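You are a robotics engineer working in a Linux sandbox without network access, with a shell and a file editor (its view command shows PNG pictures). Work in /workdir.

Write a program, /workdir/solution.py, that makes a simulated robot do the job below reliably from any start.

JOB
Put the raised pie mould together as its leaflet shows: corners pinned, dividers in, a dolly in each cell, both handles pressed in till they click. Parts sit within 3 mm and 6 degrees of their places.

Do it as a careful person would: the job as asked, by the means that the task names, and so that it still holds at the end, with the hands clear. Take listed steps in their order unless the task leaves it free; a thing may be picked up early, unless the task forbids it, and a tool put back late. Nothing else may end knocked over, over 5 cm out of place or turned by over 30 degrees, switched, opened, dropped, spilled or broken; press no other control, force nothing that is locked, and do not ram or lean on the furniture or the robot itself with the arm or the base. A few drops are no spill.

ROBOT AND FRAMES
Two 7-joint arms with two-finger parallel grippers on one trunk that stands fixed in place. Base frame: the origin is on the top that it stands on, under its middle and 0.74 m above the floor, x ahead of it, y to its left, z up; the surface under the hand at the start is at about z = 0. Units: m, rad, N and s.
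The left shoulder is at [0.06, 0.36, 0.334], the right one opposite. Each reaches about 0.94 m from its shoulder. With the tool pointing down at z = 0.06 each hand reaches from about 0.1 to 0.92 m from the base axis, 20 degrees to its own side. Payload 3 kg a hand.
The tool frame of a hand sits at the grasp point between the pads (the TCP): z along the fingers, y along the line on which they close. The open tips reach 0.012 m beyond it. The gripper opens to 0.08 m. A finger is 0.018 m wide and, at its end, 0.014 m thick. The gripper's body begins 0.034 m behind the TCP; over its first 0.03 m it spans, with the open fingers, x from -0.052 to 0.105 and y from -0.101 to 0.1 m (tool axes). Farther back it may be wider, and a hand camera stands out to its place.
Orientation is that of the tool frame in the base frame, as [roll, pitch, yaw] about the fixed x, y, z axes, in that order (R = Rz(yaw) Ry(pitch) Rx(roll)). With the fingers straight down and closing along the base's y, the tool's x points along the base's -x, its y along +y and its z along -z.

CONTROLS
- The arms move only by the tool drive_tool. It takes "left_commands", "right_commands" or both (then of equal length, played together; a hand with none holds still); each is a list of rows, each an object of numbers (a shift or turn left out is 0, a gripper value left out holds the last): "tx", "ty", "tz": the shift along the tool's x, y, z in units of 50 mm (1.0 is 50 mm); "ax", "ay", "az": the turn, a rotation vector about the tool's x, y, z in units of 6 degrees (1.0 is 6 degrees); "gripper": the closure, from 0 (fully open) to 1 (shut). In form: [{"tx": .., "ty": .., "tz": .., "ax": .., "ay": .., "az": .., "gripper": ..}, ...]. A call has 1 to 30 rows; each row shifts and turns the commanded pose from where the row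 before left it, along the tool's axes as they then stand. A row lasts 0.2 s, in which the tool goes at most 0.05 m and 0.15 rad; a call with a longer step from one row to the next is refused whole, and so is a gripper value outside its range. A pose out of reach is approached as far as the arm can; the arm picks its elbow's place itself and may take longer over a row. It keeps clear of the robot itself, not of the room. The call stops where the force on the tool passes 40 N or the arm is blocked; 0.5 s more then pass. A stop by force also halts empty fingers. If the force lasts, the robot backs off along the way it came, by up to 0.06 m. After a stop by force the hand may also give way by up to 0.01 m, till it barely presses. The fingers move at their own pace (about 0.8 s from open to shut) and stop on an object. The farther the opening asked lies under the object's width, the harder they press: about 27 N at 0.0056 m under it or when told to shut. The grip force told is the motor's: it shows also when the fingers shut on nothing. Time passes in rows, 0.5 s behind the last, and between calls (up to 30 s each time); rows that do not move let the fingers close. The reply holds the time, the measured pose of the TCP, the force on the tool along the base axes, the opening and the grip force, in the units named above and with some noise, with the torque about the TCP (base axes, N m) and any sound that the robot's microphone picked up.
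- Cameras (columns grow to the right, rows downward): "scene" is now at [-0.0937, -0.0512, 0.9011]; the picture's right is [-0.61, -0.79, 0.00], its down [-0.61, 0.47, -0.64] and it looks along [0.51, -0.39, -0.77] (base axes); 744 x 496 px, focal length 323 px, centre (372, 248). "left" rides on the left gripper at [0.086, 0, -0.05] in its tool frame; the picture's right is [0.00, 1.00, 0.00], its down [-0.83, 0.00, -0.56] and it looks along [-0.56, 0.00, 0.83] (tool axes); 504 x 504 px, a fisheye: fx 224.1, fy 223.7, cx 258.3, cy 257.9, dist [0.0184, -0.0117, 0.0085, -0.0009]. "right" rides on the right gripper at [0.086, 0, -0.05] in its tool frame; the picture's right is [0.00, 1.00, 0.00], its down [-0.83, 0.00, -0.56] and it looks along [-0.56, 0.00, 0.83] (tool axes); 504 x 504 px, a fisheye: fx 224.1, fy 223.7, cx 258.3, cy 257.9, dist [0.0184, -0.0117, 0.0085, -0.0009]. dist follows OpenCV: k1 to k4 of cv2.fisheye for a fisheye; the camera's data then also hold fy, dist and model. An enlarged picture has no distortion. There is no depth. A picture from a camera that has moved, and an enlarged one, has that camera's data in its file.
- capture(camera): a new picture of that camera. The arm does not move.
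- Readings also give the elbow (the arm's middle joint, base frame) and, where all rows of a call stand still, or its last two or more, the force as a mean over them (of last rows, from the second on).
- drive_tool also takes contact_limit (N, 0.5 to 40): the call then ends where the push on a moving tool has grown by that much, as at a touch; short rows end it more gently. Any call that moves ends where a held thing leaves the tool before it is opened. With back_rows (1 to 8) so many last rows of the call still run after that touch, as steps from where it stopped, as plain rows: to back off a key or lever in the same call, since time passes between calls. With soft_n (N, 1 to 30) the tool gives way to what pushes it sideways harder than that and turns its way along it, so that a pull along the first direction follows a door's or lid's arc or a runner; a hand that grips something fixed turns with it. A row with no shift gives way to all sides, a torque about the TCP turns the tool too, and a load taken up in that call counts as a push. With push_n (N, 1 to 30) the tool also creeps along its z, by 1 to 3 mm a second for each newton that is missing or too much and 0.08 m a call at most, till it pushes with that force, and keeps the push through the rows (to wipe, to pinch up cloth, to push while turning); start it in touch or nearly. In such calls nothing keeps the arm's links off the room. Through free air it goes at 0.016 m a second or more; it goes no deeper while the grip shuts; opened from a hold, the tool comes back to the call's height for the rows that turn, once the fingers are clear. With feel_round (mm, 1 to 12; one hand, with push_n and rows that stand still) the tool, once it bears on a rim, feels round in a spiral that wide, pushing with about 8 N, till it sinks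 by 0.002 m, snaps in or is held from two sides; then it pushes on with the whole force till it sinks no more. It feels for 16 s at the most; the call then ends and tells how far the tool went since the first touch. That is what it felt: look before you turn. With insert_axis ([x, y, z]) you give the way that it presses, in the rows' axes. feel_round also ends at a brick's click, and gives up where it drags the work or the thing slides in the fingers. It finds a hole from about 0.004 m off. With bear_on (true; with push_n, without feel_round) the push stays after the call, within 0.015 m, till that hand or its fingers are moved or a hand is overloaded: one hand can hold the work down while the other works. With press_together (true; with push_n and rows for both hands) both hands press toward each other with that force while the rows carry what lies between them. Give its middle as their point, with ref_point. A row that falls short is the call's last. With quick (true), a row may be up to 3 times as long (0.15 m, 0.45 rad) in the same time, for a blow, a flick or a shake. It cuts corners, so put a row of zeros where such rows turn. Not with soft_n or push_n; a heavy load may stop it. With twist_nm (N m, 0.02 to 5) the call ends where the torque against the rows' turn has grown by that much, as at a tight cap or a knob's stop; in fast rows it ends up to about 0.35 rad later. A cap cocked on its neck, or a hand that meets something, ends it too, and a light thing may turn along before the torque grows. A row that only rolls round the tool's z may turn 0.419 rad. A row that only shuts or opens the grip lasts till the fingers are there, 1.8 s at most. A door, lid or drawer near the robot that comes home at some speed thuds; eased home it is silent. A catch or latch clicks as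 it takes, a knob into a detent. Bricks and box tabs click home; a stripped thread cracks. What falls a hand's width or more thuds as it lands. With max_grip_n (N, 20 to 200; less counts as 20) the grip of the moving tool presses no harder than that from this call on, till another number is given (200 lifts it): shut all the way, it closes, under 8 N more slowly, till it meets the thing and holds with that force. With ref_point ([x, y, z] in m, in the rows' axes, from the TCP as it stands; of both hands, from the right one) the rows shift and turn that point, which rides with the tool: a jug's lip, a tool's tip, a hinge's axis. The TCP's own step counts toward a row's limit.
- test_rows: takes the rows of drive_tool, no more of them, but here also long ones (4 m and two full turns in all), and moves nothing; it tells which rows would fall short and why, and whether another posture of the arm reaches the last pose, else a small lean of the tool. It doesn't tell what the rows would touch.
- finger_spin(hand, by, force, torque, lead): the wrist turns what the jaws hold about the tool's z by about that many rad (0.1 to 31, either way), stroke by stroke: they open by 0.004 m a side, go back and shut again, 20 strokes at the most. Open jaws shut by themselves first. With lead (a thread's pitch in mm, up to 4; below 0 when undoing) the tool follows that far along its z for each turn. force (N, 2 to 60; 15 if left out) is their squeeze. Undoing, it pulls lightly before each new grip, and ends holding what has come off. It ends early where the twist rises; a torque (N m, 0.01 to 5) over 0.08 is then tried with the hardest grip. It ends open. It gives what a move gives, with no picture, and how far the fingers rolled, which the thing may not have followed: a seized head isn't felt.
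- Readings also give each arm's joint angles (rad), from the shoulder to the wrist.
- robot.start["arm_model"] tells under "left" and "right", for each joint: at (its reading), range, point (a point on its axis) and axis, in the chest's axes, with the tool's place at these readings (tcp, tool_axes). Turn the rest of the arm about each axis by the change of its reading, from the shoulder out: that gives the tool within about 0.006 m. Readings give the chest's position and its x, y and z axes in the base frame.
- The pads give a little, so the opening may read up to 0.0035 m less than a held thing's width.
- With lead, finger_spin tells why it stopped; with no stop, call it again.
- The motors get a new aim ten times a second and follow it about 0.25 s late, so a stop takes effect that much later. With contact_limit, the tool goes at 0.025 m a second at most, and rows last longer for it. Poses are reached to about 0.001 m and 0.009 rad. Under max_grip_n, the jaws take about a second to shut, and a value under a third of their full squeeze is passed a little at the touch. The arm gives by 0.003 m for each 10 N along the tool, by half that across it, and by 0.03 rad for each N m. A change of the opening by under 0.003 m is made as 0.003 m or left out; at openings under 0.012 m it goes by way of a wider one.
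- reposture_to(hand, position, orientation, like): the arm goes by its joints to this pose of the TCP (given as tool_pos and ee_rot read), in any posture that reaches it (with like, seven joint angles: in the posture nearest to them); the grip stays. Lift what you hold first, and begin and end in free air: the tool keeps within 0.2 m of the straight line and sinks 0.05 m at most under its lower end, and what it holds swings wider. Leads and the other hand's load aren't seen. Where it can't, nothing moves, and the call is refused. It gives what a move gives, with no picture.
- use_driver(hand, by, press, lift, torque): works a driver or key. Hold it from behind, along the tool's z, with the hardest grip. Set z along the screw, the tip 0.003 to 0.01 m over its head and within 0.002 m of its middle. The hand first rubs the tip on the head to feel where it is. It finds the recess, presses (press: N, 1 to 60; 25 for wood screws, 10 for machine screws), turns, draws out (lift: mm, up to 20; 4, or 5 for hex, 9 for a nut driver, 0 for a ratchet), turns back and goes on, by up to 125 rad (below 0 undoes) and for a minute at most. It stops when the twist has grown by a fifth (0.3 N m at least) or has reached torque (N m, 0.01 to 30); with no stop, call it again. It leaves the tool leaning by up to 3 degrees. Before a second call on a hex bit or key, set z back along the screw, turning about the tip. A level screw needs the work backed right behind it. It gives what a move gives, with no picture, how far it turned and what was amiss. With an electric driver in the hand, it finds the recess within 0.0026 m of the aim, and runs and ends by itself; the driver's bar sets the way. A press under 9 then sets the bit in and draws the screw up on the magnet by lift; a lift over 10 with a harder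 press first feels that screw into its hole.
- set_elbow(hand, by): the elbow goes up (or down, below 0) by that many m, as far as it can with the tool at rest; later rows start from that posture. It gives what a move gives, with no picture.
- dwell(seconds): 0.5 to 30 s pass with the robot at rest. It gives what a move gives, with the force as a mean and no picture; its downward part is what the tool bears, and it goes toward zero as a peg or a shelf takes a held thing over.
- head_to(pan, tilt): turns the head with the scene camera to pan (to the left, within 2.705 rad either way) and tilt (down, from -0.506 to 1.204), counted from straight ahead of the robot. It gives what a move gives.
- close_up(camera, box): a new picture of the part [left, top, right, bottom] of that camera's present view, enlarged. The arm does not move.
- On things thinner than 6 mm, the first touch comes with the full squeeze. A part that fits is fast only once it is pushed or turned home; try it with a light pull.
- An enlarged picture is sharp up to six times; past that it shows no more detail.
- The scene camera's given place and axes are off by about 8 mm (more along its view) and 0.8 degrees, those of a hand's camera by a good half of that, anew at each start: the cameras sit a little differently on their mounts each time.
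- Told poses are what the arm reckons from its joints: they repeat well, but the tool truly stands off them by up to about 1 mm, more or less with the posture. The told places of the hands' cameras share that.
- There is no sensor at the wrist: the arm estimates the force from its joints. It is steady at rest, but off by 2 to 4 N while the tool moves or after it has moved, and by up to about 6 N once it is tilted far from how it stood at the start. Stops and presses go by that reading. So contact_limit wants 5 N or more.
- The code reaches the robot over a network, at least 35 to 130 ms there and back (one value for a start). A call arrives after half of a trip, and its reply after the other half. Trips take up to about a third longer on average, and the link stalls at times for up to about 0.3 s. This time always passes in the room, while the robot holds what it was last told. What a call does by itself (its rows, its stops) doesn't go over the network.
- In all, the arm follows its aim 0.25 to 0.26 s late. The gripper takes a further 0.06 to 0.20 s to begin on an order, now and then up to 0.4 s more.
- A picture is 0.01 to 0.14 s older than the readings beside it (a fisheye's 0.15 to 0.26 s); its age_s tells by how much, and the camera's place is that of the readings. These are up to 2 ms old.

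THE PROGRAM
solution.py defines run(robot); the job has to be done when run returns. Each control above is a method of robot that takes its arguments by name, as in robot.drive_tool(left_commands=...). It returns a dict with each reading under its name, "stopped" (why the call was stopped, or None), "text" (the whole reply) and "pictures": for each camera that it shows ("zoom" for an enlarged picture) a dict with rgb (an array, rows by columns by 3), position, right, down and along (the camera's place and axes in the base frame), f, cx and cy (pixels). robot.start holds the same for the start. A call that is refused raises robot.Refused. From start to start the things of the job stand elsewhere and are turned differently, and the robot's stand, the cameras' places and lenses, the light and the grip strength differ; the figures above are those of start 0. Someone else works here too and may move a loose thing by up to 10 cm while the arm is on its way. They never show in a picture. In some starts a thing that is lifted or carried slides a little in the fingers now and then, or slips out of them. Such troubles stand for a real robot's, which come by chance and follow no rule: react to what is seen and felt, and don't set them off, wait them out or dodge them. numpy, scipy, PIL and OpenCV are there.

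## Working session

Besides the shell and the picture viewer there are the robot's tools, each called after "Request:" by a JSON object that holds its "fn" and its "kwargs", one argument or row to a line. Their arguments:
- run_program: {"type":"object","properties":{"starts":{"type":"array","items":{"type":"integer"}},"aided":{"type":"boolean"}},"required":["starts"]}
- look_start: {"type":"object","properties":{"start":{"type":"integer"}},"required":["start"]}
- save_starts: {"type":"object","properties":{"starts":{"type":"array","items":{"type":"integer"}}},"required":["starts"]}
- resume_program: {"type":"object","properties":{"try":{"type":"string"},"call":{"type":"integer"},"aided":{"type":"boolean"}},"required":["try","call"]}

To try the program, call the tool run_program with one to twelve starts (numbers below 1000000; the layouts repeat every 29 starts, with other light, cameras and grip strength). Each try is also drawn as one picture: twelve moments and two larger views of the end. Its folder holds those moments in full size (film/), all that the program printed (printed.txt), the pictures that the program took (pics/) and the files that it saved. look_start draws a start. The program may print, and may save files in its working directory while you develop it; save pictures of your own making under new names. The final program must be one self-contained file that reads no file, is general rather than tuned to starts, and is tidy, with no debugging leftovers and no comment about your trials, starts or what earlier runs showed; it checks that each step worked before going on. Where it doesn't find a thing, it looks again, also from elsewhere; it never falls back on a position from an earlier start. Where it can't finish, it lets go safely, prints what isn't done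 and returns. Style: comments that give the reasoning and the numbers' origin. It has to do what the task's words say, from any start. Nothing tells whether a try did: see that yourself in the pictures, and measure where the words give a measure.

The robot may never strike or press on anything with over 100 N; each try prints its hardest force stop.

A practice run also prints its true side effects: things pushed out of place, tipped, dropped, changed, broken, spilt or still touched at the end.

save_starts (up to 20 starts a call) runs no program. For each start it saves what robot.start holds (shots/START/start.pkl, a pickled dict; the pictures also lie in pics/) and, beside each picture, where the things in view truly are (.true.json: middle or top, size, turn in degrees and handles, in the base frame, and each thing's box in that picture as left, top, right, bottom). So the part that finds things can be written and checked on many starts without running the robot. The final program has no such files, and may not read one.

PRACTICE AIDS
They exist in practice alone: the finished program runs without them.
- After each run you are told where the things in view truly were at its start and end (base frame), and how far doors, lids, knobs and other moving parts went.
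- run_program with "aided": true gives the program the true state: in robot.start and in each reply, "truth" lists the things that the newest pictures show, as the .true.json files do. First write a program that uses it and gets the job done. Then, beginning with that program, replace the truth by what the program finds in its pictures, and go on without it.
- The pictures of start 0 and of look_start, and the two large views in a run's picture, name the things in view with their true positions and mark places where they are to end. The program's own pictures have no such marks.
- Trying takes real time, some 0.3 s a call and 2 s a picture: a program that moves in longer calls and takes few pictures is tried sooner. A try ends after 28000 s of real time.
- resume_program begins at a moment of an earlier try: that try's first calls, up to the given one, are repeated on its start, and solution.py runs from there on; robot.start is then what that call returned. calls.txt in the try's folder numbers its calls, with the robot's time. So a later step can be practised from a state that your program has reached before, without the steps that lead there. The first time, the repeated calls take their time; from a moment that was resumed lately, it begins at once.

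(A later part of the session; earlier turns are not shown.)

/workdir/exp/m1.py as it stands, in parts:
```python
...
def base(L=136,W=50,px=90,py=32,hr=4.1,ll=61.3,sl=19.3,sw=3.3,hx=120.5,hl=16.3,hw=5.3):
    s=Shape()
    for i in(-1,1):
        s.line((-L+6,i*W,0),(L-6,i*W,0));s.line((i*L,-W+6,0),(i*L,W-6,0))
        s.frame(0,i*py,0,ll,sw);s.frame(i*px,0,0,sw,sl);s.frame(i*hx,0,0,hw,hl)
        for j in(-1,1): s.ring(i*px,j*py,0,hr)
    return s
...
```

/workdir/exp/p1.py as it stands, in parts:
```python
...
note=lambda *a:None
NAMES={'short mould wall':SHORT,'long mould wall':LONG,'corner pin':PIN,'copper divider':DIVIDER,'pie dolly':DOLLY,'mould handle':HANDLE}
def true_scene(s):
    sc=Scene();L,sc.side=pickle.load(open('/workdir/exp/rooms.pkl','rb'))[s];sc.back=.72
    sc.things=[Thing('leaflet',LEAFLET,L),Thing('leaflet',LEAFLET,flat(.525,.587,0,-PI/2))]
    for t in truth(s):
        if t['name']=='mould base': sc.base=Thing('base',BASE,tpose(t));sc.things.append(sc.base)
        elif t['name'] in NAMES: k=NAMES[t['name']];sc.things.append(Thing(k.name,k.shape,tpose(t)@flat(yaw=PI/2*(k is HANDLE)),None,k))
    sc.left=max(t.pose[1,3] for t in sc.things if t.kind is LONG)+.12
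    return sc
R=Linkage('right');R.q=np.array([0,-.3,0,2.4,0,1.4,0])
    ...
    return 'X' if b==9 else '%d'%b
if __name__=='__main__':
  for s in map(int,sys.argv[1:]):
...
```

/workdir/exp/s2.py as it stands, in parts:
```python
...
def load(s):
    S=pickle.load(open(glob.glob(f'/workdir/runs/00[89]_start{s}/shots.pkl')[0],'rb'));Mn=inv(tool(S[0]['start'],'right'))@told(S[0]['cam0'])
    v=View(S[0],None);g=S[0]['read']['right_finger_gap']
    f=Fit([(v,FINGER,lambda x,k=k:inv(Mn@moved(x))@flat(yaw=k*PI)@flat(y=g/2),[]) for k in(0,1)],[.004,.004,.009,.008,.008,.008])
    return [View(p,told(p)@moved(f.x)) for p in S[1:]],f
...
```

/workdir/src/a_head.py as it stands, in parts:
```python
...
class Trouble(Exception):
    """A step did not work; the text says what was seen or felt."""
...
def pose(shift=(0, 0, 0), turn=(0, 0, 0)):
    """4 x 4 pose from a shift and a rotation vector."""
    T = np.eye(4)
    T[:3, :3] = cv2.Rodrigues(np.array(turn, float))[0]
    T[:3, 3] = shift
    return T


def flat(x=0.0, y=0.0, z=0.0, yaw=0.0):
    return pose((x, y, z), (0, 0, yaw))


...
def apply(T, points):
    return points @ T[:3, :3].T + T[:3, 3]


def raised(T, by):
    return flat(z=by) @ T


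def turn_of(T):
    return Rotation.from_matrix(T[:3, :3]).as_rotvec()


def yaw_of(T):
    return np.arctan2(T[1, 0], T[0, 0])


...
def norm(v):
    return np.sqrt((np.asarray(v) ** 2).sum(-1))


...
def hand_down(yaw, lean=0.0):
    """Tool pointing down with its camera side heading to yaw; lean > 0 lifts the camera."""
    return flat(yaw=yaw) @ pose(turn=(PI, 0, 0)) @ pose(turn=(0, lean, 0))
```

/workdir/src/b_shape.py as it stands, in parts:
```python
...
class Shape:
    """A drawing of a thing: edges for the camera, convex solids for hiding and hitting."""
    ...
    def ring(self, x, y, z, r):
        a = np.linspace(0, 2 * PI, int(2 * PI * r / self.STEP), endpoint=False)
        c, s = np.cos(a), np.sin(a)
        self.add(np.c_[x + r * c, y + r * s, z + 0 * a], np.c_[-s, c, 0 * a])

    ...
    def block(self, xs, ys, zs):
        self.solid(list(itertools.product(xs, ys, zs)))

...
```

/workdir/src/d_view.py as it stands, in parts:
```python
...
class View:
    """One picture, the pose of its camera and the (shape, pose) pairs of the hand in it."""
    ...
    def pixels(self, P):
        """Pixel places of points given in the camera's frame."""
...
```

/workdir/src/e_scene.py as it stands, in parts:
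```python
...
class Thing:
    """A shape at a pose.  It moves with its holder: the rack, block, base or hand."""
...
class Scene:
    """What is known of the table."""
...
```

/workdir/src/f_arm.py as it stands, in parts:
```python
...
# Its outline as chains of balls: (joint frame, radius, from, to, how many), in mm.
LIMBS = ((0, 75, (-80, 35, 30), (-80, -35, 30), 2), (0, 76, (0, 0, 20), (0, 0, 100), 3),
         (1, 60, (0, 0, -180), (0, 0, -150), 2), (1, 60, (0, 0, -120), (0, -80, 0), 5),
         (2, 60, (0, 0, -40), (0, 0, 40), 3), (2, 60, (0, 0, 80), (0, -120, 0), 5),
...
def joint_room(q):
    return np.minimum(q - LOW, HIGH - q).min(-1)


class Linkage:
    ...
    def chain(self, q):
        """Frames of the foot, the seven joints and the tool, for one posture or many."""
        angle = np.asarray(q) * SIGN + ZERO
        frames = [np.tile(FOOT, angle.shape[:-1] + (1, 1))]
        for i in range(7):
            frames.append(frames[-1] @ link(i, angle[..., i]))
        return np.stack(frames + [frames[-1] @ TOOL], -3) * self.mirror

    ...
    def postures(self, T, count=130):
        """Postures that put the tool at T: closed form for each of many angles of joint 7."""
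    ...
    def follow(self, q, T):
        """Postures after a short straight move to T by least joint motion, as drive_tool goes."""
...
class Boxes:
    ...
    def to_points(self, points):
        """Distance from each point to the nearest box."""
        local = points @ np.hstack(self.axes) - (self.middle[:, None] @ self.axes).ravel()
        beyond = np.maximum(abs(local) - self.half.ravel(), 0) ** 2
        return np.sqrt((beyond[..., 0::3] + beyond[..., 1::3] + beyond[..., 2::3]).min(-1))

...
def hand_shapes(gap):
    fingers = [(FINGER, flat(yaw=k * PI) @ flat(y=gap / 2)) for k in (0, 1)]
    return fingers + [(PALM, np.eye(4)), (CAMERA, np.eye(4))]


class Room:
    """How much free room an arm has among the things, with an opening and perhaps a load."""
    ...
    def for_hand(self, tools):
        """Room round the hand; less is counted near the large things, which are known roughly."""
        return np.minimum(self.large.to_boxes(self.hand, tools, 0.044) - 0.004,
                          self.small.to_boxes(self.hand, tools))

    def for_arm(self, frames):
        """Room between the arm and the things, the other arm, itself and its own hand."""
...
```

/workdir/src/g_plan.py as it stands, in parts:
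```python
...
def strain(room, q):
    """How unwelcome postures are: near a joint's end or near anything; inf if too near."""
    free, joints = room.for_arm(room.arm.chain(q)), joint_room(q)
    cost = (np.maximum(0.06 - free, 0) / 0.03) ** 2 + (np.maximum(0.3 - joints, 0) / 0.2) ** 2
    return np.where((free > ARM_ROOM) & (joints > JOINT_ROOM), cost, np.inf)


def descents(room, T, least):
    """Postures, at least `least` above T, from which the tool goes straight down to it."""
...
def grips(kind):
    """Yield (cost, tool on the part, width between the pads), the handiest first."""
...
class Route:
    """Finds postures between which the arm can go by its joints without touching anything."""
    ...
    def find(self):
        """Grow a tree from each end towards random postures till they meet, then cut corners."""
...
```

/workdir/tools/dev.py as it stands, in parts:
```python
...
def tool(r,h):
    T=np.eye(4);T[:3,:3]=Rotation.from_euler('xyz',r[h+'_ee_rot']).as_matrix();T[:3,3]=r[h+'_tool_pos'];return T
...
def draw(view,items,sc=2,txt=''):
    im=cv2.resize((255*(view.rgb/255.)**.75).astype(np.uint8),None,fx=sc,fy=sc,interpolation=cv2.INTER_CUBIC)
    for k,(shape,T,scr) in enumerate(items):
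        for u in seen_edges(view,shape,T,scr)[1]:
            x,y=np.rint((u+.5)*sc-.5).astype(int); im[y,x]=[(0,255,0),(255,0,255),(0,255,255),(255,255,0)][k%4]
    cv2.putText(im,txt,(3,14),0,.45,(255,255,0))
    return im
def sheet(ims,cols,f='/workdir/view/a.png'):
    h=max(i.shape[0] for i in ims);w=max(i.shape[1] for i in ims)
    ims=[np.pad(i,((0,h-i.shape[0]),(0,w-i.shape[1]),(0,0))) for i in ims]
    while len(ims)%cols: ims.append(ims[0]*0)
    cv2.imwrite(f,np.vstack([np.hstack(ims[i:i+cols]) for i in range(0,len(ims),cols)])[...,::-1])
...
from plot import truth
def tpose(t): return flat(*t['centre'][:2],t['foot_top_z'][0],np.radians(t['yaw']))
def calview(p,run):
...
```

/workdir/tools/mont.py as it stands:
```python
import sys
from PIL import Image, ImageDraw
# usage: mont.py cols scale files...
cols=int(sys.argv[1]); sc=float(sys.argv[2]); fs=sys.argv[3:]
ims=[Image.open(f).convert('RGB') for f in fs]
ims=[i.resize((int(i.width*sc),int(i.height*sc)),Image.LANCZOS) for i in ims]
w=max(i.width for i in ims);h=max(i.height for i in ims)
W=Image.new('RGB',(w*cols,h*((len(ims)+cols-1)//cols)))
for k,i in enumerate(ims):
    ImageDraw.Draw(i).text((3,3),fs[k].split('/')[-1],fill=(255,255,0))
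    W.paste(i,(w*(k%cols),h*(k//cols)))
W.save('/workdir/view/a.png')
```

```bash
cd /workdir && cat > exp/p2.py <<'EOF'
src=open('/workdir/exp/p1.py').read();exec(src[:src.index("if __name__")])
LEANS=(0,.1,.2,.3,.45,.6,.7,.8,.9,1.0,1.2,-.1,-.2,-.35,-.5,-.65,-.8)
def parts_room(self,frames):
        balls, r = self.arm.balls(frames), BALL_RADIUS
        trunk, moving = BALL_FRAME <= 2, BALL_FRAME > 0
        wrist, before_wrist = slice(-12, None), slice(0, -9)
        lg=(self.large.to_points(balls[:, moving]) - r[moving])
        sm=(self.small.to_points(balls[:, ~trunk]) - r[~trunk]).min(1)
        itself = norm(balls[:, wrist, None] - balls[:, None, trunk]) - r[trunk] - r[wrist, None]
        hand = self.hand.to_points((balls[:, before_wrist] - frames[:, 8, None, :3, 3]) @ frames[:, 8, :3, :3])-r[before_wrist]
        return 'large %.3f(f%d %s) small %.3f self %.3f hand %.3f'%(lg.min(),BALL_FRAME[moving][lg.argmin()],balls[0,moving][lg.argmin()].round(2),sm[0],itself.min(),hand.min())
for s,k,i in ((15,DOLLY,2),(22,DOLLY,2),(23,DOLLY,2),(24,DOLLY,2),(26,DOLLY,2),(18,DIVIDER,0),(24,DIVIDER,1),(8,DIVIDER,1)):
    sc=true_scene(s);part=sorted([t for t in sc.things if t.kind is k],key=lambda t:-t.pose[1,3])[i]
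    sc.things=[t for t in sc.things if not t.kind or ORDER.index(t.kind)>ORDER.index(k) or t is part or (t.kind is k and k is not DOLLY)]
    room=Room(sc,R,k.holds[0][1]*MM+.01,part);out=[]
    print(s,k.name,part.pose[:2,3],'r %.3f'%norm(part.pose[:2,3]-[.06,-.36]),'side',sc.side)
    for e,g,w in grips(k):
        T=part.pose@g
        if room.for_hand(T[None])[0]<.002: continue
        q=R.postures(T,400)
        if not len(q): continue
        q2=R.follow(R.follow(q,raised(T,.03)),raised(T,.06));ok=joint_room(q2)>.03
        if not ok.any(): continue
        f=np.minimum(room.for_arm(R.chain(q[ok])),room.for_arm(R.chain(q2[ok])));j=f.argmax()
        out.append((f[j],np.arcsin(T[2,0]),np.degrees(yaw_of(T)),q[ok][j]))
    for o in sorted(out,key=lambda o:-o[0])[:3]: print('   %.3f lean %.2f yaw %.0f'%o[:3],o[3].round(1),parts_room(room,R.chain(o[3][None])))
EOF
OMP_NUM_THREADS=1 python exp/p2.py
```

```text
15 dolly [ 0.166 -0.47 ] r 0.153 side -0.58
   0.043 lean 0.70 yaw 171 [-1.7 -1.3  1.8  3.   1.1  1.5 -1.2] large 0.052(f7 [ 0.31 -0.49  0.26]) small 0.085 self 0.057 hand 0.043
   0.035 lean -0.65 yaw -9 [ 1.6  1.5 -1.3  3.   1.2  1.7  1.9] large 0.036(f3 [ 0.1  -0.07  0.31]) small 0.091 self 0.055 hand 0.049
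   0.024 lean 1.00 yaw -166 [-0.3  0.1 -0.1  2.9 -0.5  1.1 -0.1] large 0.090(f4 [ 0.15 -0.44  0.64]) small 0.049 self 0.083 hand 0.024
22 dolly [ 0.184 -0.493] r 0.182 side -0.58
   0.024 lean 1.20 yaw -150 [-1.8 -0.9  2.1  2.9  0.3  1.  -0.9] large 0.093(f3 [ 0.14 -0.11  0.47]) small 0.048 self 0.095 hand 0.024
   0.020 lean 1.00 yaw -150 [ 0.6  0.1 -0.9  2.9 -0.6  1.  -0.2] large 0.103(f7 [ 0.27 -0.44  0.15]) small 0.080 self 0.063 hand 0.020
   0.000 lean -0.20 yaw 52 [-0.1  0.1 -0.1  2.9  2.4 -0.3 -0.4] large 0.050(f5 [ 0.32 -0.49  0.28]) small 0.152 self 0.055 hand 0.000
23 dolly [ 0.144 -0.509] r 0.171 side -0.58
   -0.007 lean 1.20 yaw -146 [-2.2 -0.4  2.2  3.  -0.5  1.  -0.3] large 0.099(f7 [ 0.24 -0.45  0.13]) small 0.031 self 0.056 hand -0.007
   -0.019 lean -0.50 yaw 56 [-2.3 -0.5  2.2  2.9  2.8 -0.2 -0.7] large 0.065(f5 [ 0.3  -0.47  0.26]) small 0.119 self -0.011 hand -0.018
   -0.023 lean -0.65 yaw 56 [-2.3 -0.6  2.5  2.9  2.6 -0.3 -0.3] large 0.097(f7 [ 0.19 -0.45  0.18]) small 0.090 self 0.015 hand -0.023
24 dolly [ 0.179 -0.474] r 0.165 side -0.58
   0.051 lean 1.00 yaw -174 [-0.4  0.1  0.   2.9 -0.4  1.1 -0.1] large 0.080(f4 [ 0.15 -0.46  0.64]) small 0.053 self 0.102 hand 0.051
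   0.048 lean 0.90 yaw -174 [ 1.2  0.4 -1.4  2.9  0.   1.  -0.5] large 0.081(f7 [ 0.27 -0.46  0.16]) small 0.066 self 0.055 hand 0.048
   0.044 lean -0.80 yaw 6 [-0.4 -0.  -0.   3.  -0.5  1.  -3.3] large 0.080(f7 [ 0.27 -0.46  0.17]) small 0.078 self 0.071 hand 0.044
26 dolly [ 0.164 -0.507] r 0.180 side -0.58
   -0.000 lean 1.20 yaw -139 [-2.8 -0.2  2.6  2.9 -0.8  1.1 -0.1] large 0.101(f2 [ 0.09 -0.43  0.33]) small 0.028 self 0.061 hand -0.000
   -0.013 lean -0.50 yaw 64 [-2.2 -0.5  2.2  2.9  2.7 -0.2 -0.6] large 0.090(f7 [ 0.19 -0.45  0.19]) small 0.109 self -0.008 hand -0.011
   -0.017 lean 0.70 yaw -116 [-2.2 -0.6  2.5  2.9  2.6 -0.3 -3.5] large 0.108(f7 [ 0.2  -0.44  0.18]) small 0.080 self 0.023 hand -0.017
18 divider [ 0.184 -0.032] r 0.351 side -0.78
24 divider [0.115 0.025] r 0.389 side -0.58
8 divider [ 0.182 -0.245] r 0.168 side -0.78
   0.029 lean 0.80 yaw -77 [-1.1  0.1  2.2  3.  -0.6  1.  -0.1] large 0.090(f7 [ 0.15 -0.09  0.24]) small 0.031 self 0.047 hand 0.029
   0.021 lean 0.90 yaw -77 [-0.3 -0.6  1.8  3.   0.2  0.9 -0.7] large 0.046(f5 [ 0.04 -0.12  0.23]) small 0.021 self 0.048 hand 0.032
   0.011 lean 0.70 yaw -77 [ 0.2 -1.6  2.   3.   1.3  1.6 -1.5] large 0.014(f5 [ 0.05 -0.09  0.2 ]) small 0.041 self 0.060 hand 0.025
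```

```bash
cd /workdir && python - <<'EOF'
p='src/f_arm.py';s=open(p).read()
s=s.replace('''LIMBS = ((0, 75, (-80, 35, 30), (-80, -35, 30), 2), (0, 76, (0, 0, 20), (0, 0, 100), 3),
''','''LIMBS = ((0, 75, (-80, 35, 30), (-80, -35, 30), 2), (0, 76, (0, 0, 20), (0, 0, 50), 2),
         (0, 64, (0, 0, 90), (0, 0, 120), 2),
''')
open(p,'w').write(s)
p='exp/p2.py';s=open(p).read()
s=s.replace("LEANS=(0,.1,.2,.3,.45,.6,.7,.8,.9,1.0,1.2,-.1,-.2,-.35,-.5,-.65,-.8)","LEANS=(0,.1,.2,.3,-.1,-.2,-.35)").replace("(15,DOLLY,2),","").replace("(24,DOLLY,2),","").replace(",(18,DIVIDER,0),(24,DIVIDER,1),(8,DIVIDER,1)","").replace("[:3]: print","[:6]: print")
open('exp/p3.py','w').write(s)
EOF
OMP_NUM_THREADS=1 python exp/p3.py; python tools/mont.py 2 1.2 shots/24/pics/000_scene.png shots/23/pics/000_scene.png shots/24/pics/000_left.png shots/23/pics/000_right.png
```

```text
22 dolly [ 0.184 -0.493] r 0.182 side -0.58
   0.012 lean -0.35 yaw 52 [-0.4  0.2  0.4  3.   2.1 -0.4  0.1] large 0.085(f7 [ 0.21 -0.46  0.2 ]) small 0.133 self 0.071 hand 0.012
   0.004 lean -0.20 yaw 52 [-0.2  0.1 -0.1  2.9  2.4 -0.3 -0.4] large 0.052(f5 [ 0.32 -0.49  0.28]) small 0.152 self 0.057 hand 0.012
   -0.001 lean -0.10 yaw 120 [ 0.1 -0.  -0.6  3.   2.5 -0.1 -1.9] large 0.004(f5 [ 0.27 -0.54  0.3 ]) small 0.154 self 0.003 hand 0.002
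   -0.012 lean -0.10 yaw 97 [ 0.1 -0.  -0.5  3.   2.5 -0.2 -1.5] large 0.007(f5 [ 0.28 -0.53  0.3 ]) small 0.154 self 0.014 hand 0.013
   -0.014 lean -0.10 yaw 74 [-0.   0.  -0.5  2.9  2.7 -0.2 -1.4] large -0.012(f5 [ 0.27 -0.55  0.29]) small 0.154 self 0.029 hand 0.005
   -0.015 lean -0.10 yaw 52 [ 1.5 -0.1 -1.8  3.   2.3 -0.3 -0.4] large 0.033(f5 [ 0.31 -0.52  0.33]) small 0.154 self 0.015 hand 0.006
23 dolly [ 0.144 -0.509] r 0.171 side -0.58
   -0.026 lean -0.35 yaw 56 [ 0.8  0.3 -1.   3.   2.5 -0.2 -0.6] large 0.053(f5 [ 0.29 -0.49  0.27]) small 0.135 self -0.026 hand -0.015
   -0.029 lean -0.20 yaw 56 [-2.4 -0.3  1.3  3.  -2.5 -0.2 -2.7] large -0.018(f5 [ 0.14 -0.56  0.3 ]) small 0.147 self -0.029 hand -0.006
   -0.035 lean -0.10 yaw 56 [-2.5 -0.2  1.3  3.  -2.4 -0.2 -3. ] large -0.028(f5 [ 0.11 -0.57  0.3 ]) small 0.154 self -0.024 hand -0.000
   -0.035 lean -0.10 yaw 79 [ 0.8  0.2 -2.   3.  -2.5 -0.1 -3.3] large -0.028(f5 [ 0.11 -0.57  0.3 ]) small 0.154 self -0.029 hand 0.010
   -0.036 lean -0.10 yaw 101 [-2.1 -0.1  0.8  3.  -2.6 -0.1 -3.6] large -0.030(f5 [ 0.11 -0.57  0.3 ]) small 0.154 self -0.021 hand -0.004
   -0.048 lean 0.00 yaw 79 [-2.8 -0.2  1.4  3.  -2.3 -0.3 -3.6] large -0.032(f5 [ 0.08 -0.57  0.29]) small 0.153 self -0.013 hand 0.036
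26 dolly [ 0.164 -0.507] r 0.180 side -0.58
   -0.021 lean -0.35 yaw 64 [ 0.9  0.3 -1.1  2.9  2.7 -0.2 -0.9] large 0.045(f5 [ 0.3  -0.5   0.28]) small 0.117 self -0.021 hand -0.009
   -0.022 lean -0.20 yaw 64 [-2.3 -0.3  1.3  3.  -2.5 -0.2 -2.8] large -0.016(f5 [ 0.17 -0.56  0.3 ]) small 0.123 self -0.022 hand 0.003
   -0.023 lean -0.10 yaw 86 [ 0.1 -0.  -0.6  3.   2.5 -0.2 -1.4] large -0.013(f5 [ 0.26 -0.55  0.29]) small 0.129 self 0.004 hand 0.007
   -0.024 lean -0.10 yaw 64 [ 1.1 -0.1 -1.5  3.   2.3 -0.2 -0.7] large 0.015(f5 [ 0.28 -0.54  0.34]) small 0.127 self -0.009 hand -0.002
   -0.026 lean -0.10 yaw 108 [-0.1 -0.  -0.5  3.   2.4 -0.1 -1.8] large -0.010(f5 [ 0.25 -0.55  0.3 ]) small 0.132 self 0.008 hand 0.003
   -0.030 lean -0.20 yaw 86 [-2.  -0.2  1.   3.  -2.6 -0.1 -3.1] large -0.013(f5 [ 0.09 -0.55  0.3 ]) small 0.128 self -0.030 hand 0.022
```

View /workdir/view/a.png

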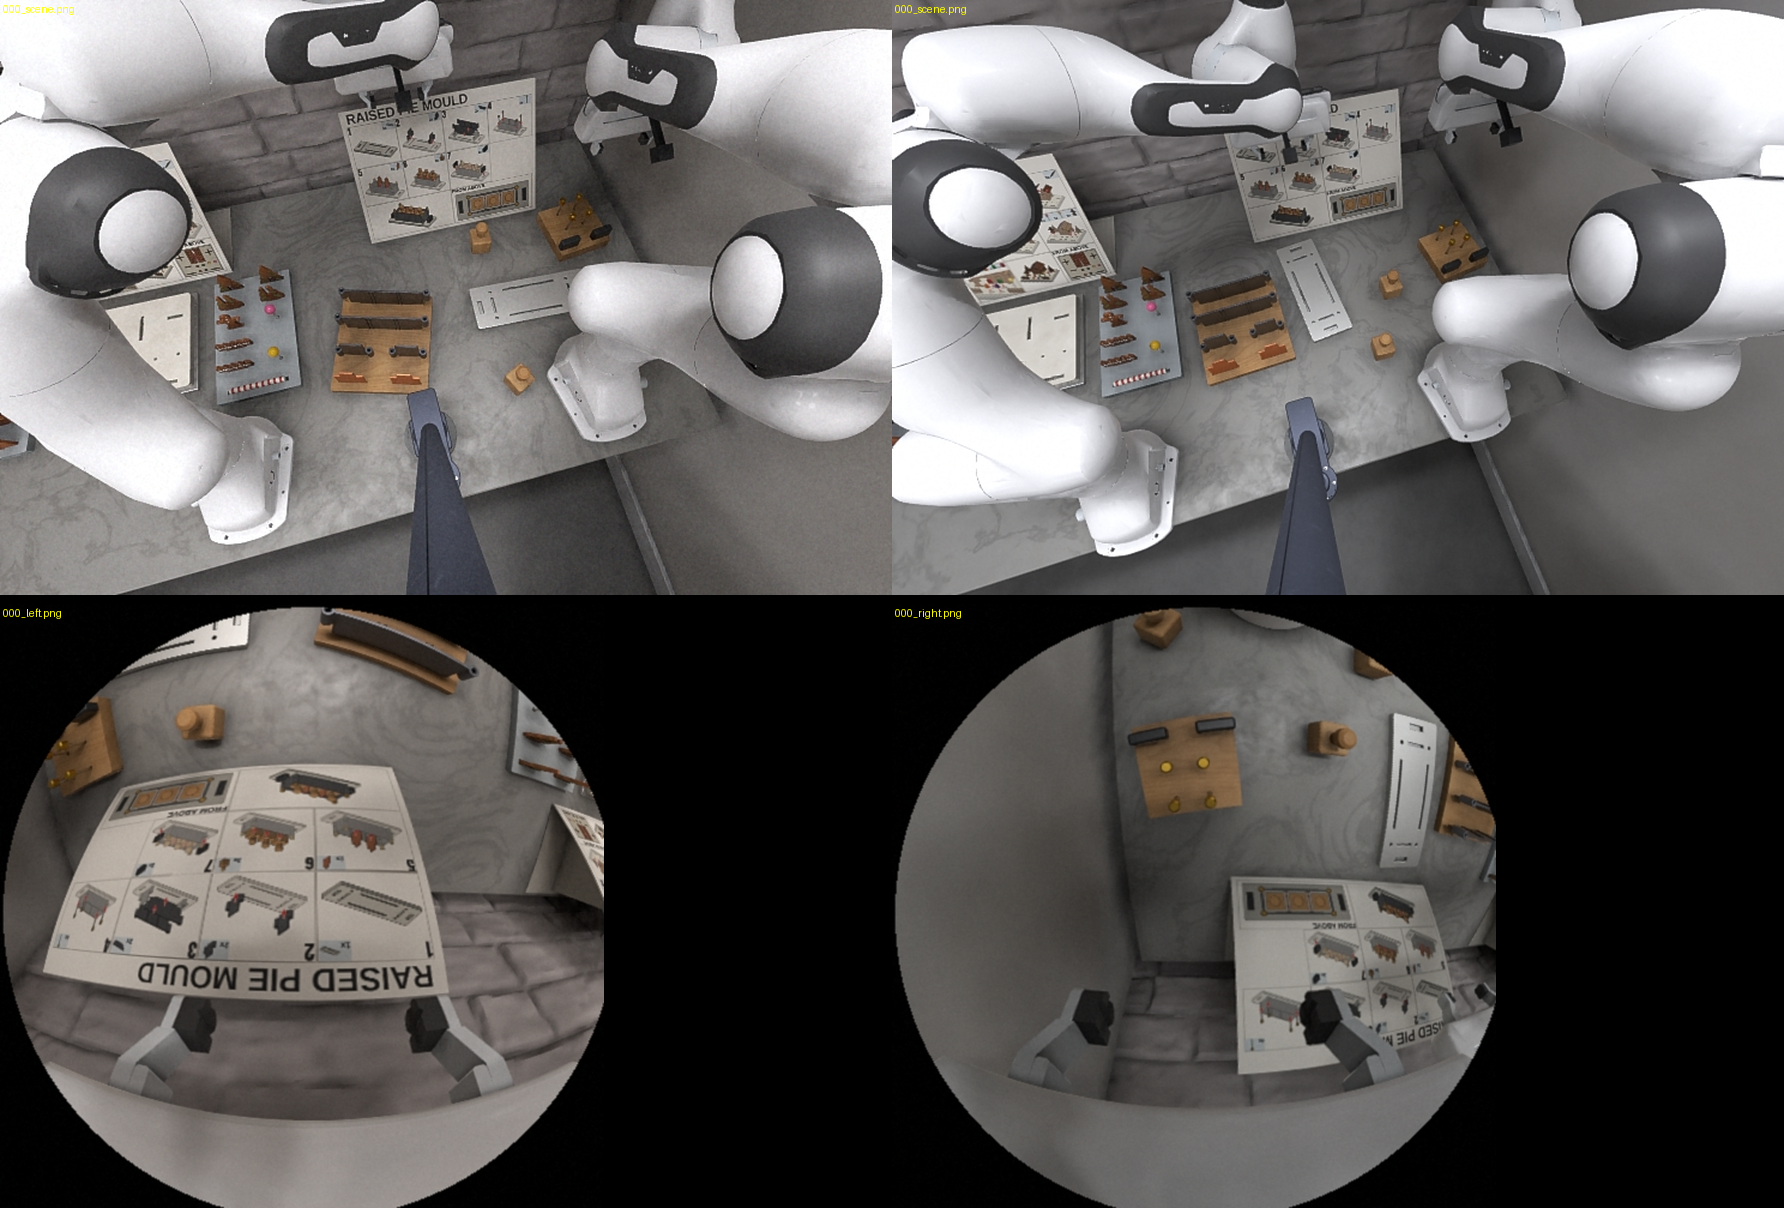

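```bash
cd /workdir && cat > src/h_robot.py <<'EOF'
# ----------------------------------------------------------------------- arm's drive

def told_camera(picture):
    T = pose(picture["position"])
    u, _, v = np.linalg.svd(np.stack([picture[k] for k in ("right", "down", "along")], 1))
    T[:3, :3] = u @ v
    return T


class Arm(Linkage):
    """One arm with its gripper and its camera."""

    def __init__(self, robot, name):
        super().__init__(name)
        self.robot = robot
        self.read(robot.start)
        self.aim = self.tool  # rows count from the pose last commanded, not from the one reached
        self.lens = View(robot.start["pictures"][name], None)
        self.told_mount = inv(self.tool) @ told_camera(self.lens.data)
        self.mount = self.told_mount

    def read(self, reply):
        position, angles, self.q, self.gap, self.force = (
            np.array(reply[f"{self.name}_{key}"], float)
            for key in ("tool_pos", "ee_rot", "joint angles", "finger_gap", "wrist_force"))
        self.tool = pose(position, Rotation.from_euler("xyz", angles).as_rotvec())
        self.text = reply["text"]

    def call(self, control, aim, **arguments):
        """Make one move; True unless something stopped it."""
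        reply = control(**arguments)
        self.read(reply)
        self.aim = self.tool if reply["stopped"] else aim
        note('STOP', reply['stopped'][:90], self.force) if reply['stopped'] else 0
        return not reply["stopped"]

    def drive(self, rows, aim, **options):
        return self.call(self.robot.drive_tool, aim, **{f"{self.name}_commands": rows}, **options)

    def line(self, T, step=0.02, **options):
        """Go straight to T, by at most step metres a row."""
        change = inv(self.aim) @ T
        shift, turn = change[:3, 3], turn_of(change)
        count = int(min(max(norm(shift) / step, norm(turn) / 0.1), 29)) + 1
        rows = []
        for i in range(count):
            row = np.r_[shift @ pose(turn=turn * i / count)[:3, :3] / 0.05, turn / np.radians(6)]
            rows.append(dict(zip(("tx", "ty", "tz", "ax", "ay", "az"), (row / count).tolist())))
        return self.drive(rows, T, **options)

    def open_to(self, gap):
        self.drive([{"gripper": float(np.clip(1 - gap / 0.08, 0, 1))}], self.aim)

    def go(self, q, splits=2):
        """Go to a posture by the joints; a move that swings too wide for one call is halved."""
        T = self.chain(q)[8]
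        angles = Rotation.from_matrix(T[:3, :3]).as_euler("xyz")
        try:
            free = self.call(self.robot.reposture_to, T, hand=self.name, position=T[:3, 3].tolist(),
                             orientation=angles.tolist(), like=q.tolist())
        except self.robot.Refused as refusal:
            note('refused', str(refusal)[:200], self.q, q)
            if not splits:
                raise Trouble(f"the arm refused a move: {refusal}") from None
            self.go((self.q + q) / 2, splits - 1)
            return self.go(q, splits - 1)
        if not free:
            raise Trouble("the arm was stopped on its way")
        note('off posture', self.q - q) if abs(self.q - q).max() > .08 else 0

    def look(self, at=None):
        """A picture of the hand camera: all of it, or enlarged round the given points."""
        if at is None:
            picture = self.robot.capture(camera=self.name)["pictures"][self.name]
        else:
            uv = self.lens.pixels(apply(inv(self.tool @ self.mount), at))
            low, high = np.clip(uv.min(0) - 8, 50, 370), np.clip(uv.max(0) + 8, 134, 454)
            box = np.r_[low, np.maximum(high, low + 40)].round().tolist()
            picture = self.robot.close_up(camera=self.name, box=box)["pictures"]["zoom"]
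        hand = [(shape, inv(self.mount) @ T) for shape, T in hand_shapes(self.gap)[:3]]
        view = View(picture, told_camera(picture) @ inv(self.told_mount) @ self.mount, hand)
        keep(self, view)
        return view


EOF
cat > tools/build.py <<'EOF'
"""build.py dev|final [extra.py]: concatenates src/*.py into solution.py"""
import sys,glob,re
mode=sys.argv[1]
s=''.join(open(f).read().strip('\n')+'\n\n\n' for f in sorted(glob.glob('/workdir/src/*.py'))).rstrip('\n')+'\n'
if mode=='final':
    s='\n'.join(l for l in s.split('\n') if not re.match(r'\s*(note|keep)\(',l) and not l.endswith('#dev'))
else:
    s+='\n\n'+open('/workdir/tools/devhooks.py').read()
    for f in sys.argv[2:]: s+='\n\n'+open(f).read()
compile(s,'solution.py','exec')
open('/workdir/solution.py','w').write(s)
EOF
cat > tools/devhooks.py <<'EOF'
import pickle,time,traceback
np.set_printoptions(precision=3,suppress=True,linewidth=250)
_log=[];_shots=[];_state={}
def note(*a):
    with open('log.txt','a') as f: print('[%d]'%len(_shots),*a,file=f)
def keep(arm,view):
    sc=_state.get('scene')
    _shots.append(dict(data={k:v for k,v in view.data.items() if k!='rgb'},png=cv2.imencode('.png',view.rgb)[1],camera=view.camera,mount=arm.mount,told_mount=arm.told_mount,gap=arm.gap,q=arm.q,tool=arm.tool,
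        things=[(t.name,t.pose,t.holder.name if t.holder else None) for t in sc.things] if sc else [],room=(sc.side,getattr(sc,'back',None),getattr(sc,'left',None)) if sc else None))
def save(): pickle.dump(_shots,open('shots.pkl','wb'))
if 'run' in globals():
    _run=run
    def run(robot):
        t=time.process_time()
        try: _run(robot)
        except Exception: print(traceback.format_exc()[-700:])
        note('cpu',time.process_time()-t);save()
EOF
cat >> tools/dev.py <<'EOF'
keep=lambda *a:None
SH={'leaflet':LEAFLET,'base':BASE,'rack':RACK,'block':BLOCK,**{k.name:k.shape for k in ORDER}};KD={k.name:k for k in ORDER}
def shots(run):
    return pickle.load(open(sorted(glob.glob(f'/workdir/runs/*{run}/shots.pkl'))[-1],'rb'))
def sview(s):
    return View({**s['data'],'rgb':cv2.imdecode(s['png'],1)},s['camera'],[(sh,inv(s['mount'])@T) for sh,T in hand_shapes(s['gap'])[:3]])
def sscene(s):
    sc=Scene();sc.things=[Thing(n,SH[n],T,None,KD.get(n)) for n,T,h in s['things']]
    for t,(n,T,h) in zip(sc.things,s['things']):
        t.held=h=='hand'
        if h and h!='hand': t.put(T,next(o for o in sc.things if o.name==h))
    if s['room']: sc.side,sc.back,sc.left=s['room']
    return sc
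def overlay(v,sc,scale=1.5,txt=''):
    it=[(t.shape,inv(v.camera)@t.pose) for t in sc.things]
    return draw(v,[(*a,v.hand+[b for b in it if b is not a]) for a in it],scale,txt)
EOF
cat > tools/sv.py <<'EOF'
# sv.py run cols scale idx... (negative scale: no overlay)
exec(open('/workdir/tools/dev.py').read())
S=shots(sys.argv[1]);sc=float(sys.argv[3]);idx=[]
for a in sys.argv[4:]:
    if ':' in a: x,y=a.split(':'); idx+=list(range(int(x),min(int(y),len(S))))
    else: idx.append(int(a))
sheet([overlay(sview(S[i]),sscene(S[i]) if sc>0 else Scene(),abs(sc),str(i)) for i in idx],int(sys.argv[2]))
EOF
cat > exp/e6.py <<'EOF'
def run(robot):
    NAMES={'short mould wall':SHORT,'long mould wall':LONG,'corner pin':PIN,'copper divider':DIVIDER,'pie dolly':DOLLY,'mould handle':HANDLE}
    tpose=lambda t:flat(*t['centre'][:2],t['foot_top_z'][0],np.radians(t['yaw']))
    sc=Scene();sc.side=-.58;sc.back=.72;sc.left=.26;_state['scene']=sc
    sc.things=[Thing('leaflet',LEAFLET,flat(.5,-.2,0,-PI/2))]
    for t in robot.start['truth']:
        if t['name']=='mould base': base=Thing('base',BASE,tpose(t));sc.things.append(base)
        elif t['name'] in NAMES: k=NAMES[t['name']];sc.things.append(Thing(k.name,k.shape,tpose(t)@flat(yaw=PI/2*(k is HANDLE)),None,k))
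    arm,left=Arm(robot,'right'),Arm(robot,'left')
    left.go(np.r_[left.q[0],-.3,0,2.1,0,1.3,left.q[6]]);left.go(REST)
    def travel(q):
        for p in Route(Room(sc,arm,arm.gap),arm.q,q).find(): arm.go(p)
    def to(T):
        Q=arm.postures(T);c=strain(Room(sc,arm,arm.gap),Q)+.2*norm(Q-arm.q);assert c.min()<99;travel(Q[c.argmin()])
    to(flat(.0,-.0,.0)@flat(.22,-.02,.2)@hand_down(PI,1.3));arm.look()
    to(flat(.3,0,.16)@hand_down(0,-.6));arm.look()
    to(flat(.2,-.1,.16)@hand_down(-1,-.3));arm.look()
    arm.open_to(.06);room=Room(sc,arm,.06,without=base);best=None
    for x in(0,.02,-.02,.04,-.04):
      for lean in LEANS:
        for yaw in(PI/2,-PI/2):
            T=base.pose@flat(x,0,.014+.0103*np.cos(lean)+.0089*abs(np.sin(lean))+.002)@hand_down(yaw,lean)
            q,c=descents(room,T,.05)
            if len(c) and(not best or c.min()+abs(x)*30+abs(lean)<best[0]): best=(c.min()+abs(x)*30+abs(lean),T,q[c.argmin()],x,lean)
    print(best[0],best[2:]);T=best[1];travel(best[2]);arm.look();arm.line(raised(T,.01));arm.line(raised(T,-.005),contact_limit=6);print(arm.tool[:3,3],T[:3,3],arm.force)
    arm.drive([{'tx':0}]*5,arm.aim,push_n=15);print(arm.tool[:3,3],arm.force)
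    for d in((.03,0),(0,.03),(.03,0)):
        arm.line(flat(*d)@arm.aim,.004,push_n=15);print(arm.tool[:3,3],arm.force);arm.look()
    arm.aim=arm.tool;arm.line(raised(arm.aim,.07));print(arm.tool[:3,3]-arm.aim[:3,3]);arm.look()
    to(flat(.4,-.2,.3)@hand_down(PI,.3));save()
EOF
python tools/build.py dev exp/e6.py
```

```text
(no output)
```

Request:
{"fn": "run_program", "kwargs": {
  "starts": [24],
  "aided": true
}}

```text
start 24: the program ran to its end; ended at 38 s after 25 calls; force stops 1, the hardest at 44 N; side effects: none; picture: runs/009_start24/film.png
truly, at the start (base frame, m): mould base middle [0.238, -0.291, 0.007], turned -93.0 degrees; long mould wall middle [0.246, 0.046, 0.044], turned -106.0 degrees; short mould wall middle [0.204, 0.116, 0.044], turned -106.0 degrees; copper divider middle [0.146, 0.133, 0.048], turned -106.0 degrees; long mould wall middle [0.304, 0.03, 0.044], turned -106.0 degrees; short mould wall middle [0.173, 0.008, 0.044], turned -106.0 degrees; copper divider middle [0.115, 0.025, 0.048], turned -106.0 degrees; corner pin middle [0.383, -0.425, 0.048], turned -84.0 degrees; corner pin middle [0.386, -0.468, 0.048], turned -84.0 degrees; corner pin middle [0.429, -0.419, 0.048], turned -84.0 degrees; corner pin middle [0.433, -0.462, 0.048], turned -84.0 degrees; pie dolly middle [0.405, -0.216, 0.045], turned 173.0 degrees; pie dolly middle [0.064, -0.201, 0.045], turned -65.0 degrees; pie dolly middle [0.179, -0.474, 0.045], turned -174.0 degrees; mould handle middle [0.336, -0.41, 0.043], turned 6.0 degrees; mould handle middle [0.345, -0.492, 0.043], turned 6.0 degrees
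truly, at the end (base frame, m): mould base middle [0.239, -0.291, 0.007], turned -92.0 degrees; long mould wall middle [0.246, 0.046, 0.044], turned -106.0 degrees; short mould wall middle [0.204, 0.116, 0.044], turned -106.0 degrees; copper divider middle [0.146, 0.133, 0.048], turned -106.0 degrees; long mould wall middle [0.304, 0.03, 0.044], turned -106.0 degrees; short mould wall middle [0.173, 0.008, 0.044], turned -106.0 degrees; copper divider middle [0.115, 0.025, 0.048], turned -106.0 degrees; corner pin middle [0.383, -0.425, 0.048], turned -84.0 degrees; corner pin middle [0.386, -0.468, 0.048], turned -84.0 degrees; corner pin middle [0.429, -0.419, 0.048], turned -84.0 degrees; corner pin middle [0.433, -0.462, 0.048], turned -84.0 degrees; pie dolly middle [0.405, -0.216, 0.045], turned 173.0 degrees; pie dolly middle [0.064, -0.201, 0.045], turned -65.0 degrees; pie dolly middle [0.179, -0.474, 0.045], turned -174.0 degrees; mould handle middle [0.336, -0.41, 0.043], turned 6.0 degrees; mould handle middle [0.345, -0.492, 0.043], turned 6.0 degrees
1.2311576747334119 (array([ 0.339, -0.193, -0.146,  2.857,  0.165,  1.261,  0.144]), 0, 0.8)
[ 0.238 -0.292  0.029] [ 0.238 -0.291  0.03 ] [-0.2 -0.2  1.3]
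[ 0.234 -0.29   0.029] [-0.5 -0.7 21.4]
[ 0.262 -0.29   0.029] [ 1.1 -0.7 38.5]
[ 0.264 -0.261  0.029] [ 0.4 -1.3 23. ]
[ 0.276 -0.26   0.028] [-0.1  0.2  2.3]
[ 0.    -0.    -0.001]
```

```bash
cd /workdir && cat runs/009_start24/log.txt; cat runs/009_start24/calls.txt | cut -c1-200; python tools/sv.py 009_start24 4 -1 0:8
```

```text
[0] route 0
[1] route 16
[2] route 0
[2] off posture [ 0.073 -0.048 -0.102  0.014  0.098 -0.013 -0.109]
[3] route 6
[4] STOP stopped in row 1 (right hand): the force on the tool changed by as much as was asked; the  [-0.2 -0.2  1.3]
[6] STOP stopped in row 7 (right hand): the force on the tool passed its limit at 44 N (the reading [-0.1  0.2  2.3]
[8] route 0
1 1.9 s reposture_to
2 3.9 s reposture_to
3 6.3 s reposture_to
4 6.4 s capture
5 9.1 s reposture_to
6 11.1 s reposture_to
7 11.2 s capture
8 16.3 s reposture_to
9 16.4 s capture
10 17.5 s drive_tool
11 21.4 s reposture_to
12 23.9 s reposture_to
13 24.0 s capture
14 25.8 s drive_tool
15 27.1 s drive_tool
16 28.6 s drive_tool
17 30.8 s drive_tool
18 30.8 s capture
19 33.0 s drive_tool
20 33.1 s capture
21 35.0 s drive_tool
22 35.0 s capture
23 36.4 s drive_tool
24 36.5 s capture
25 38.1 s reposture_to
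```

View /workdir/view/a.png

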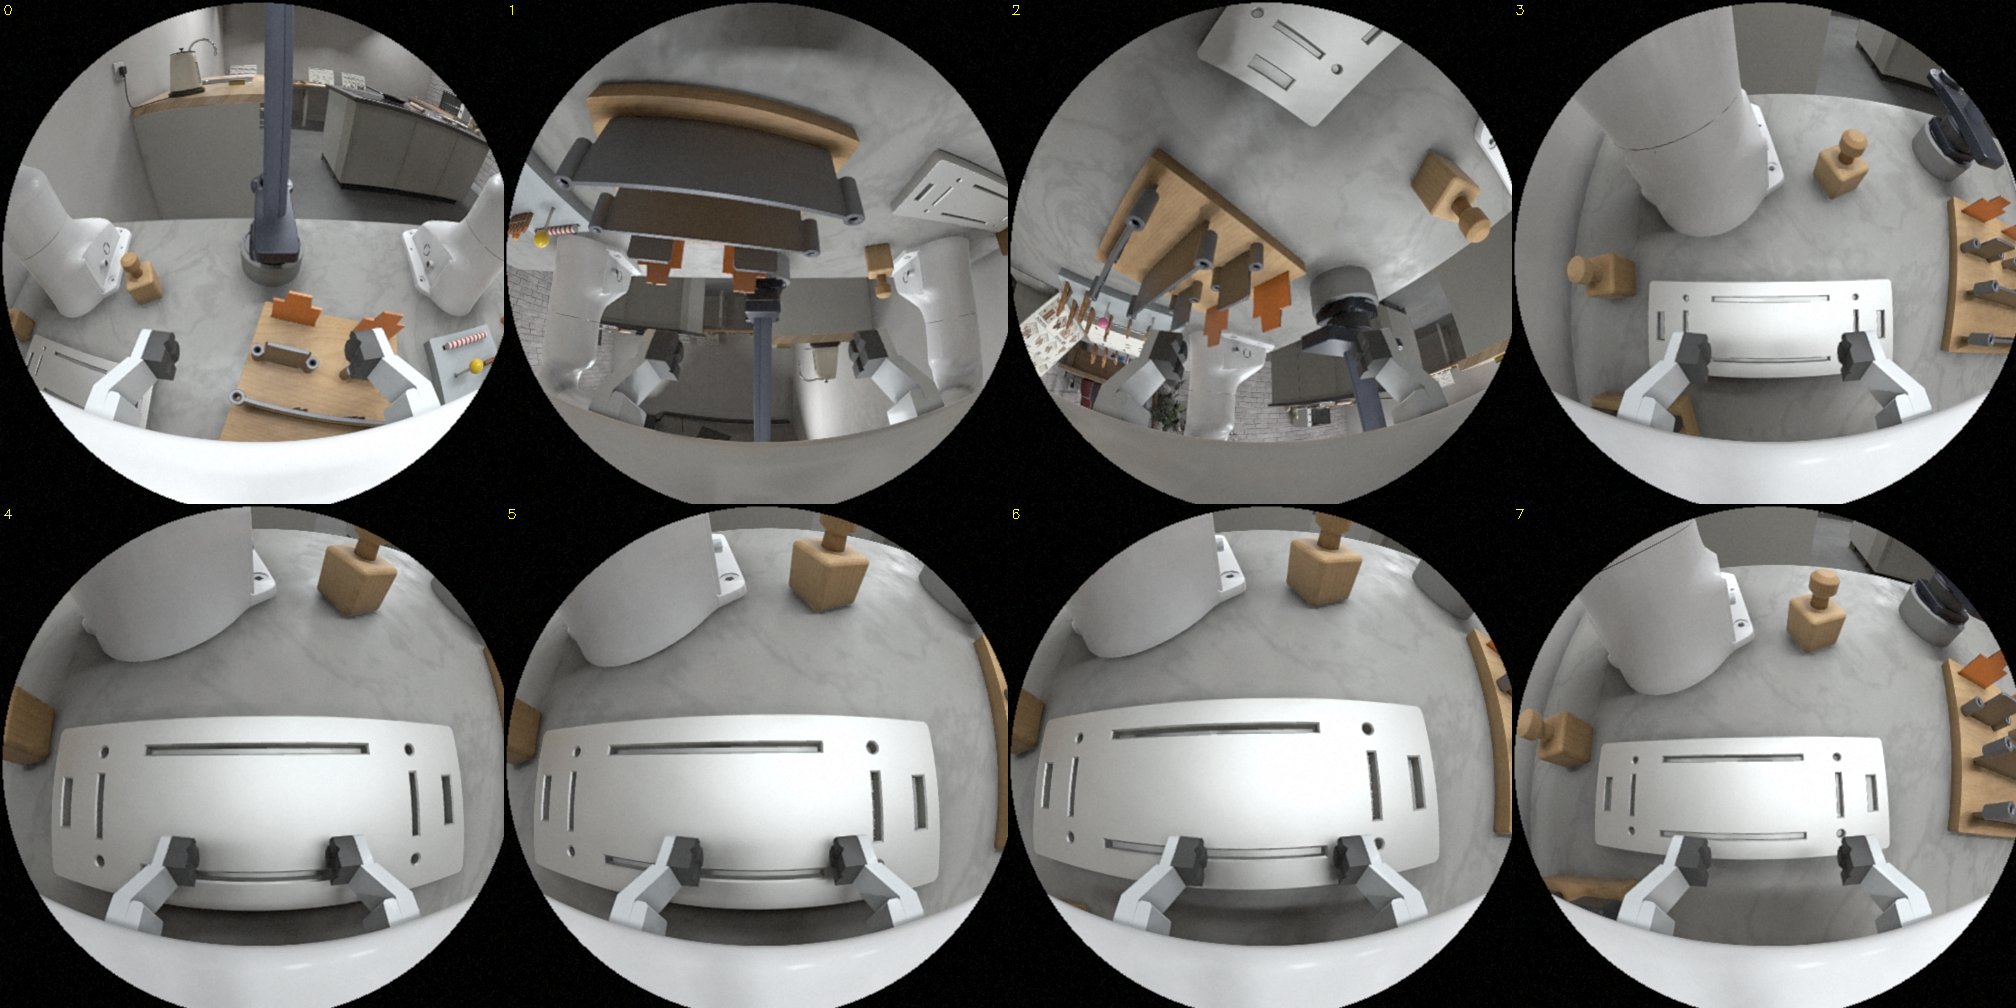

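```bash
cd /workdir
cat > exp/h2.py <<'EOF'
exec(open('/workdir/tools/dev.py').read())
S=shots('009_start24')
m=Shape()
def box(xs,ys,zs):
    C=np.array(list(itertools.product(xs,ys,zs)))
    for a,b in itertools.combinations(C,2):
        if np.count_nonzero(a!=b)==1: m.line(a,b)
box((-45,45),(-45,45),(0,70));box((-110,70),(-22,22),(70,100));box((-110,-50),(-22,22),(100,600));m.block((0,1),(0,1),(0,1))
for z,r in((0,76),(50,76),(90,64),(120,64),(160,60)): m.ring(60,-360,z,r)
ims=[]
for i,(x,y) in((0,(150,80)),(2,(250,220)),(3,(274,30)),(3,(50,10)),(0,(0,130)),(7,(50,10))):
    v=sview(S[i]);ims.append(draw(v,[(m,inv(v.camera),[])],2.5)[int(y*2.5):int((y+230)*2.5),int(x*2.5):int((x+230)*2.5)])
sheet(ims,3)
EOF
OMP_NUM_THREADS=1 python exp/h2.py
```

```text
(no output)
```

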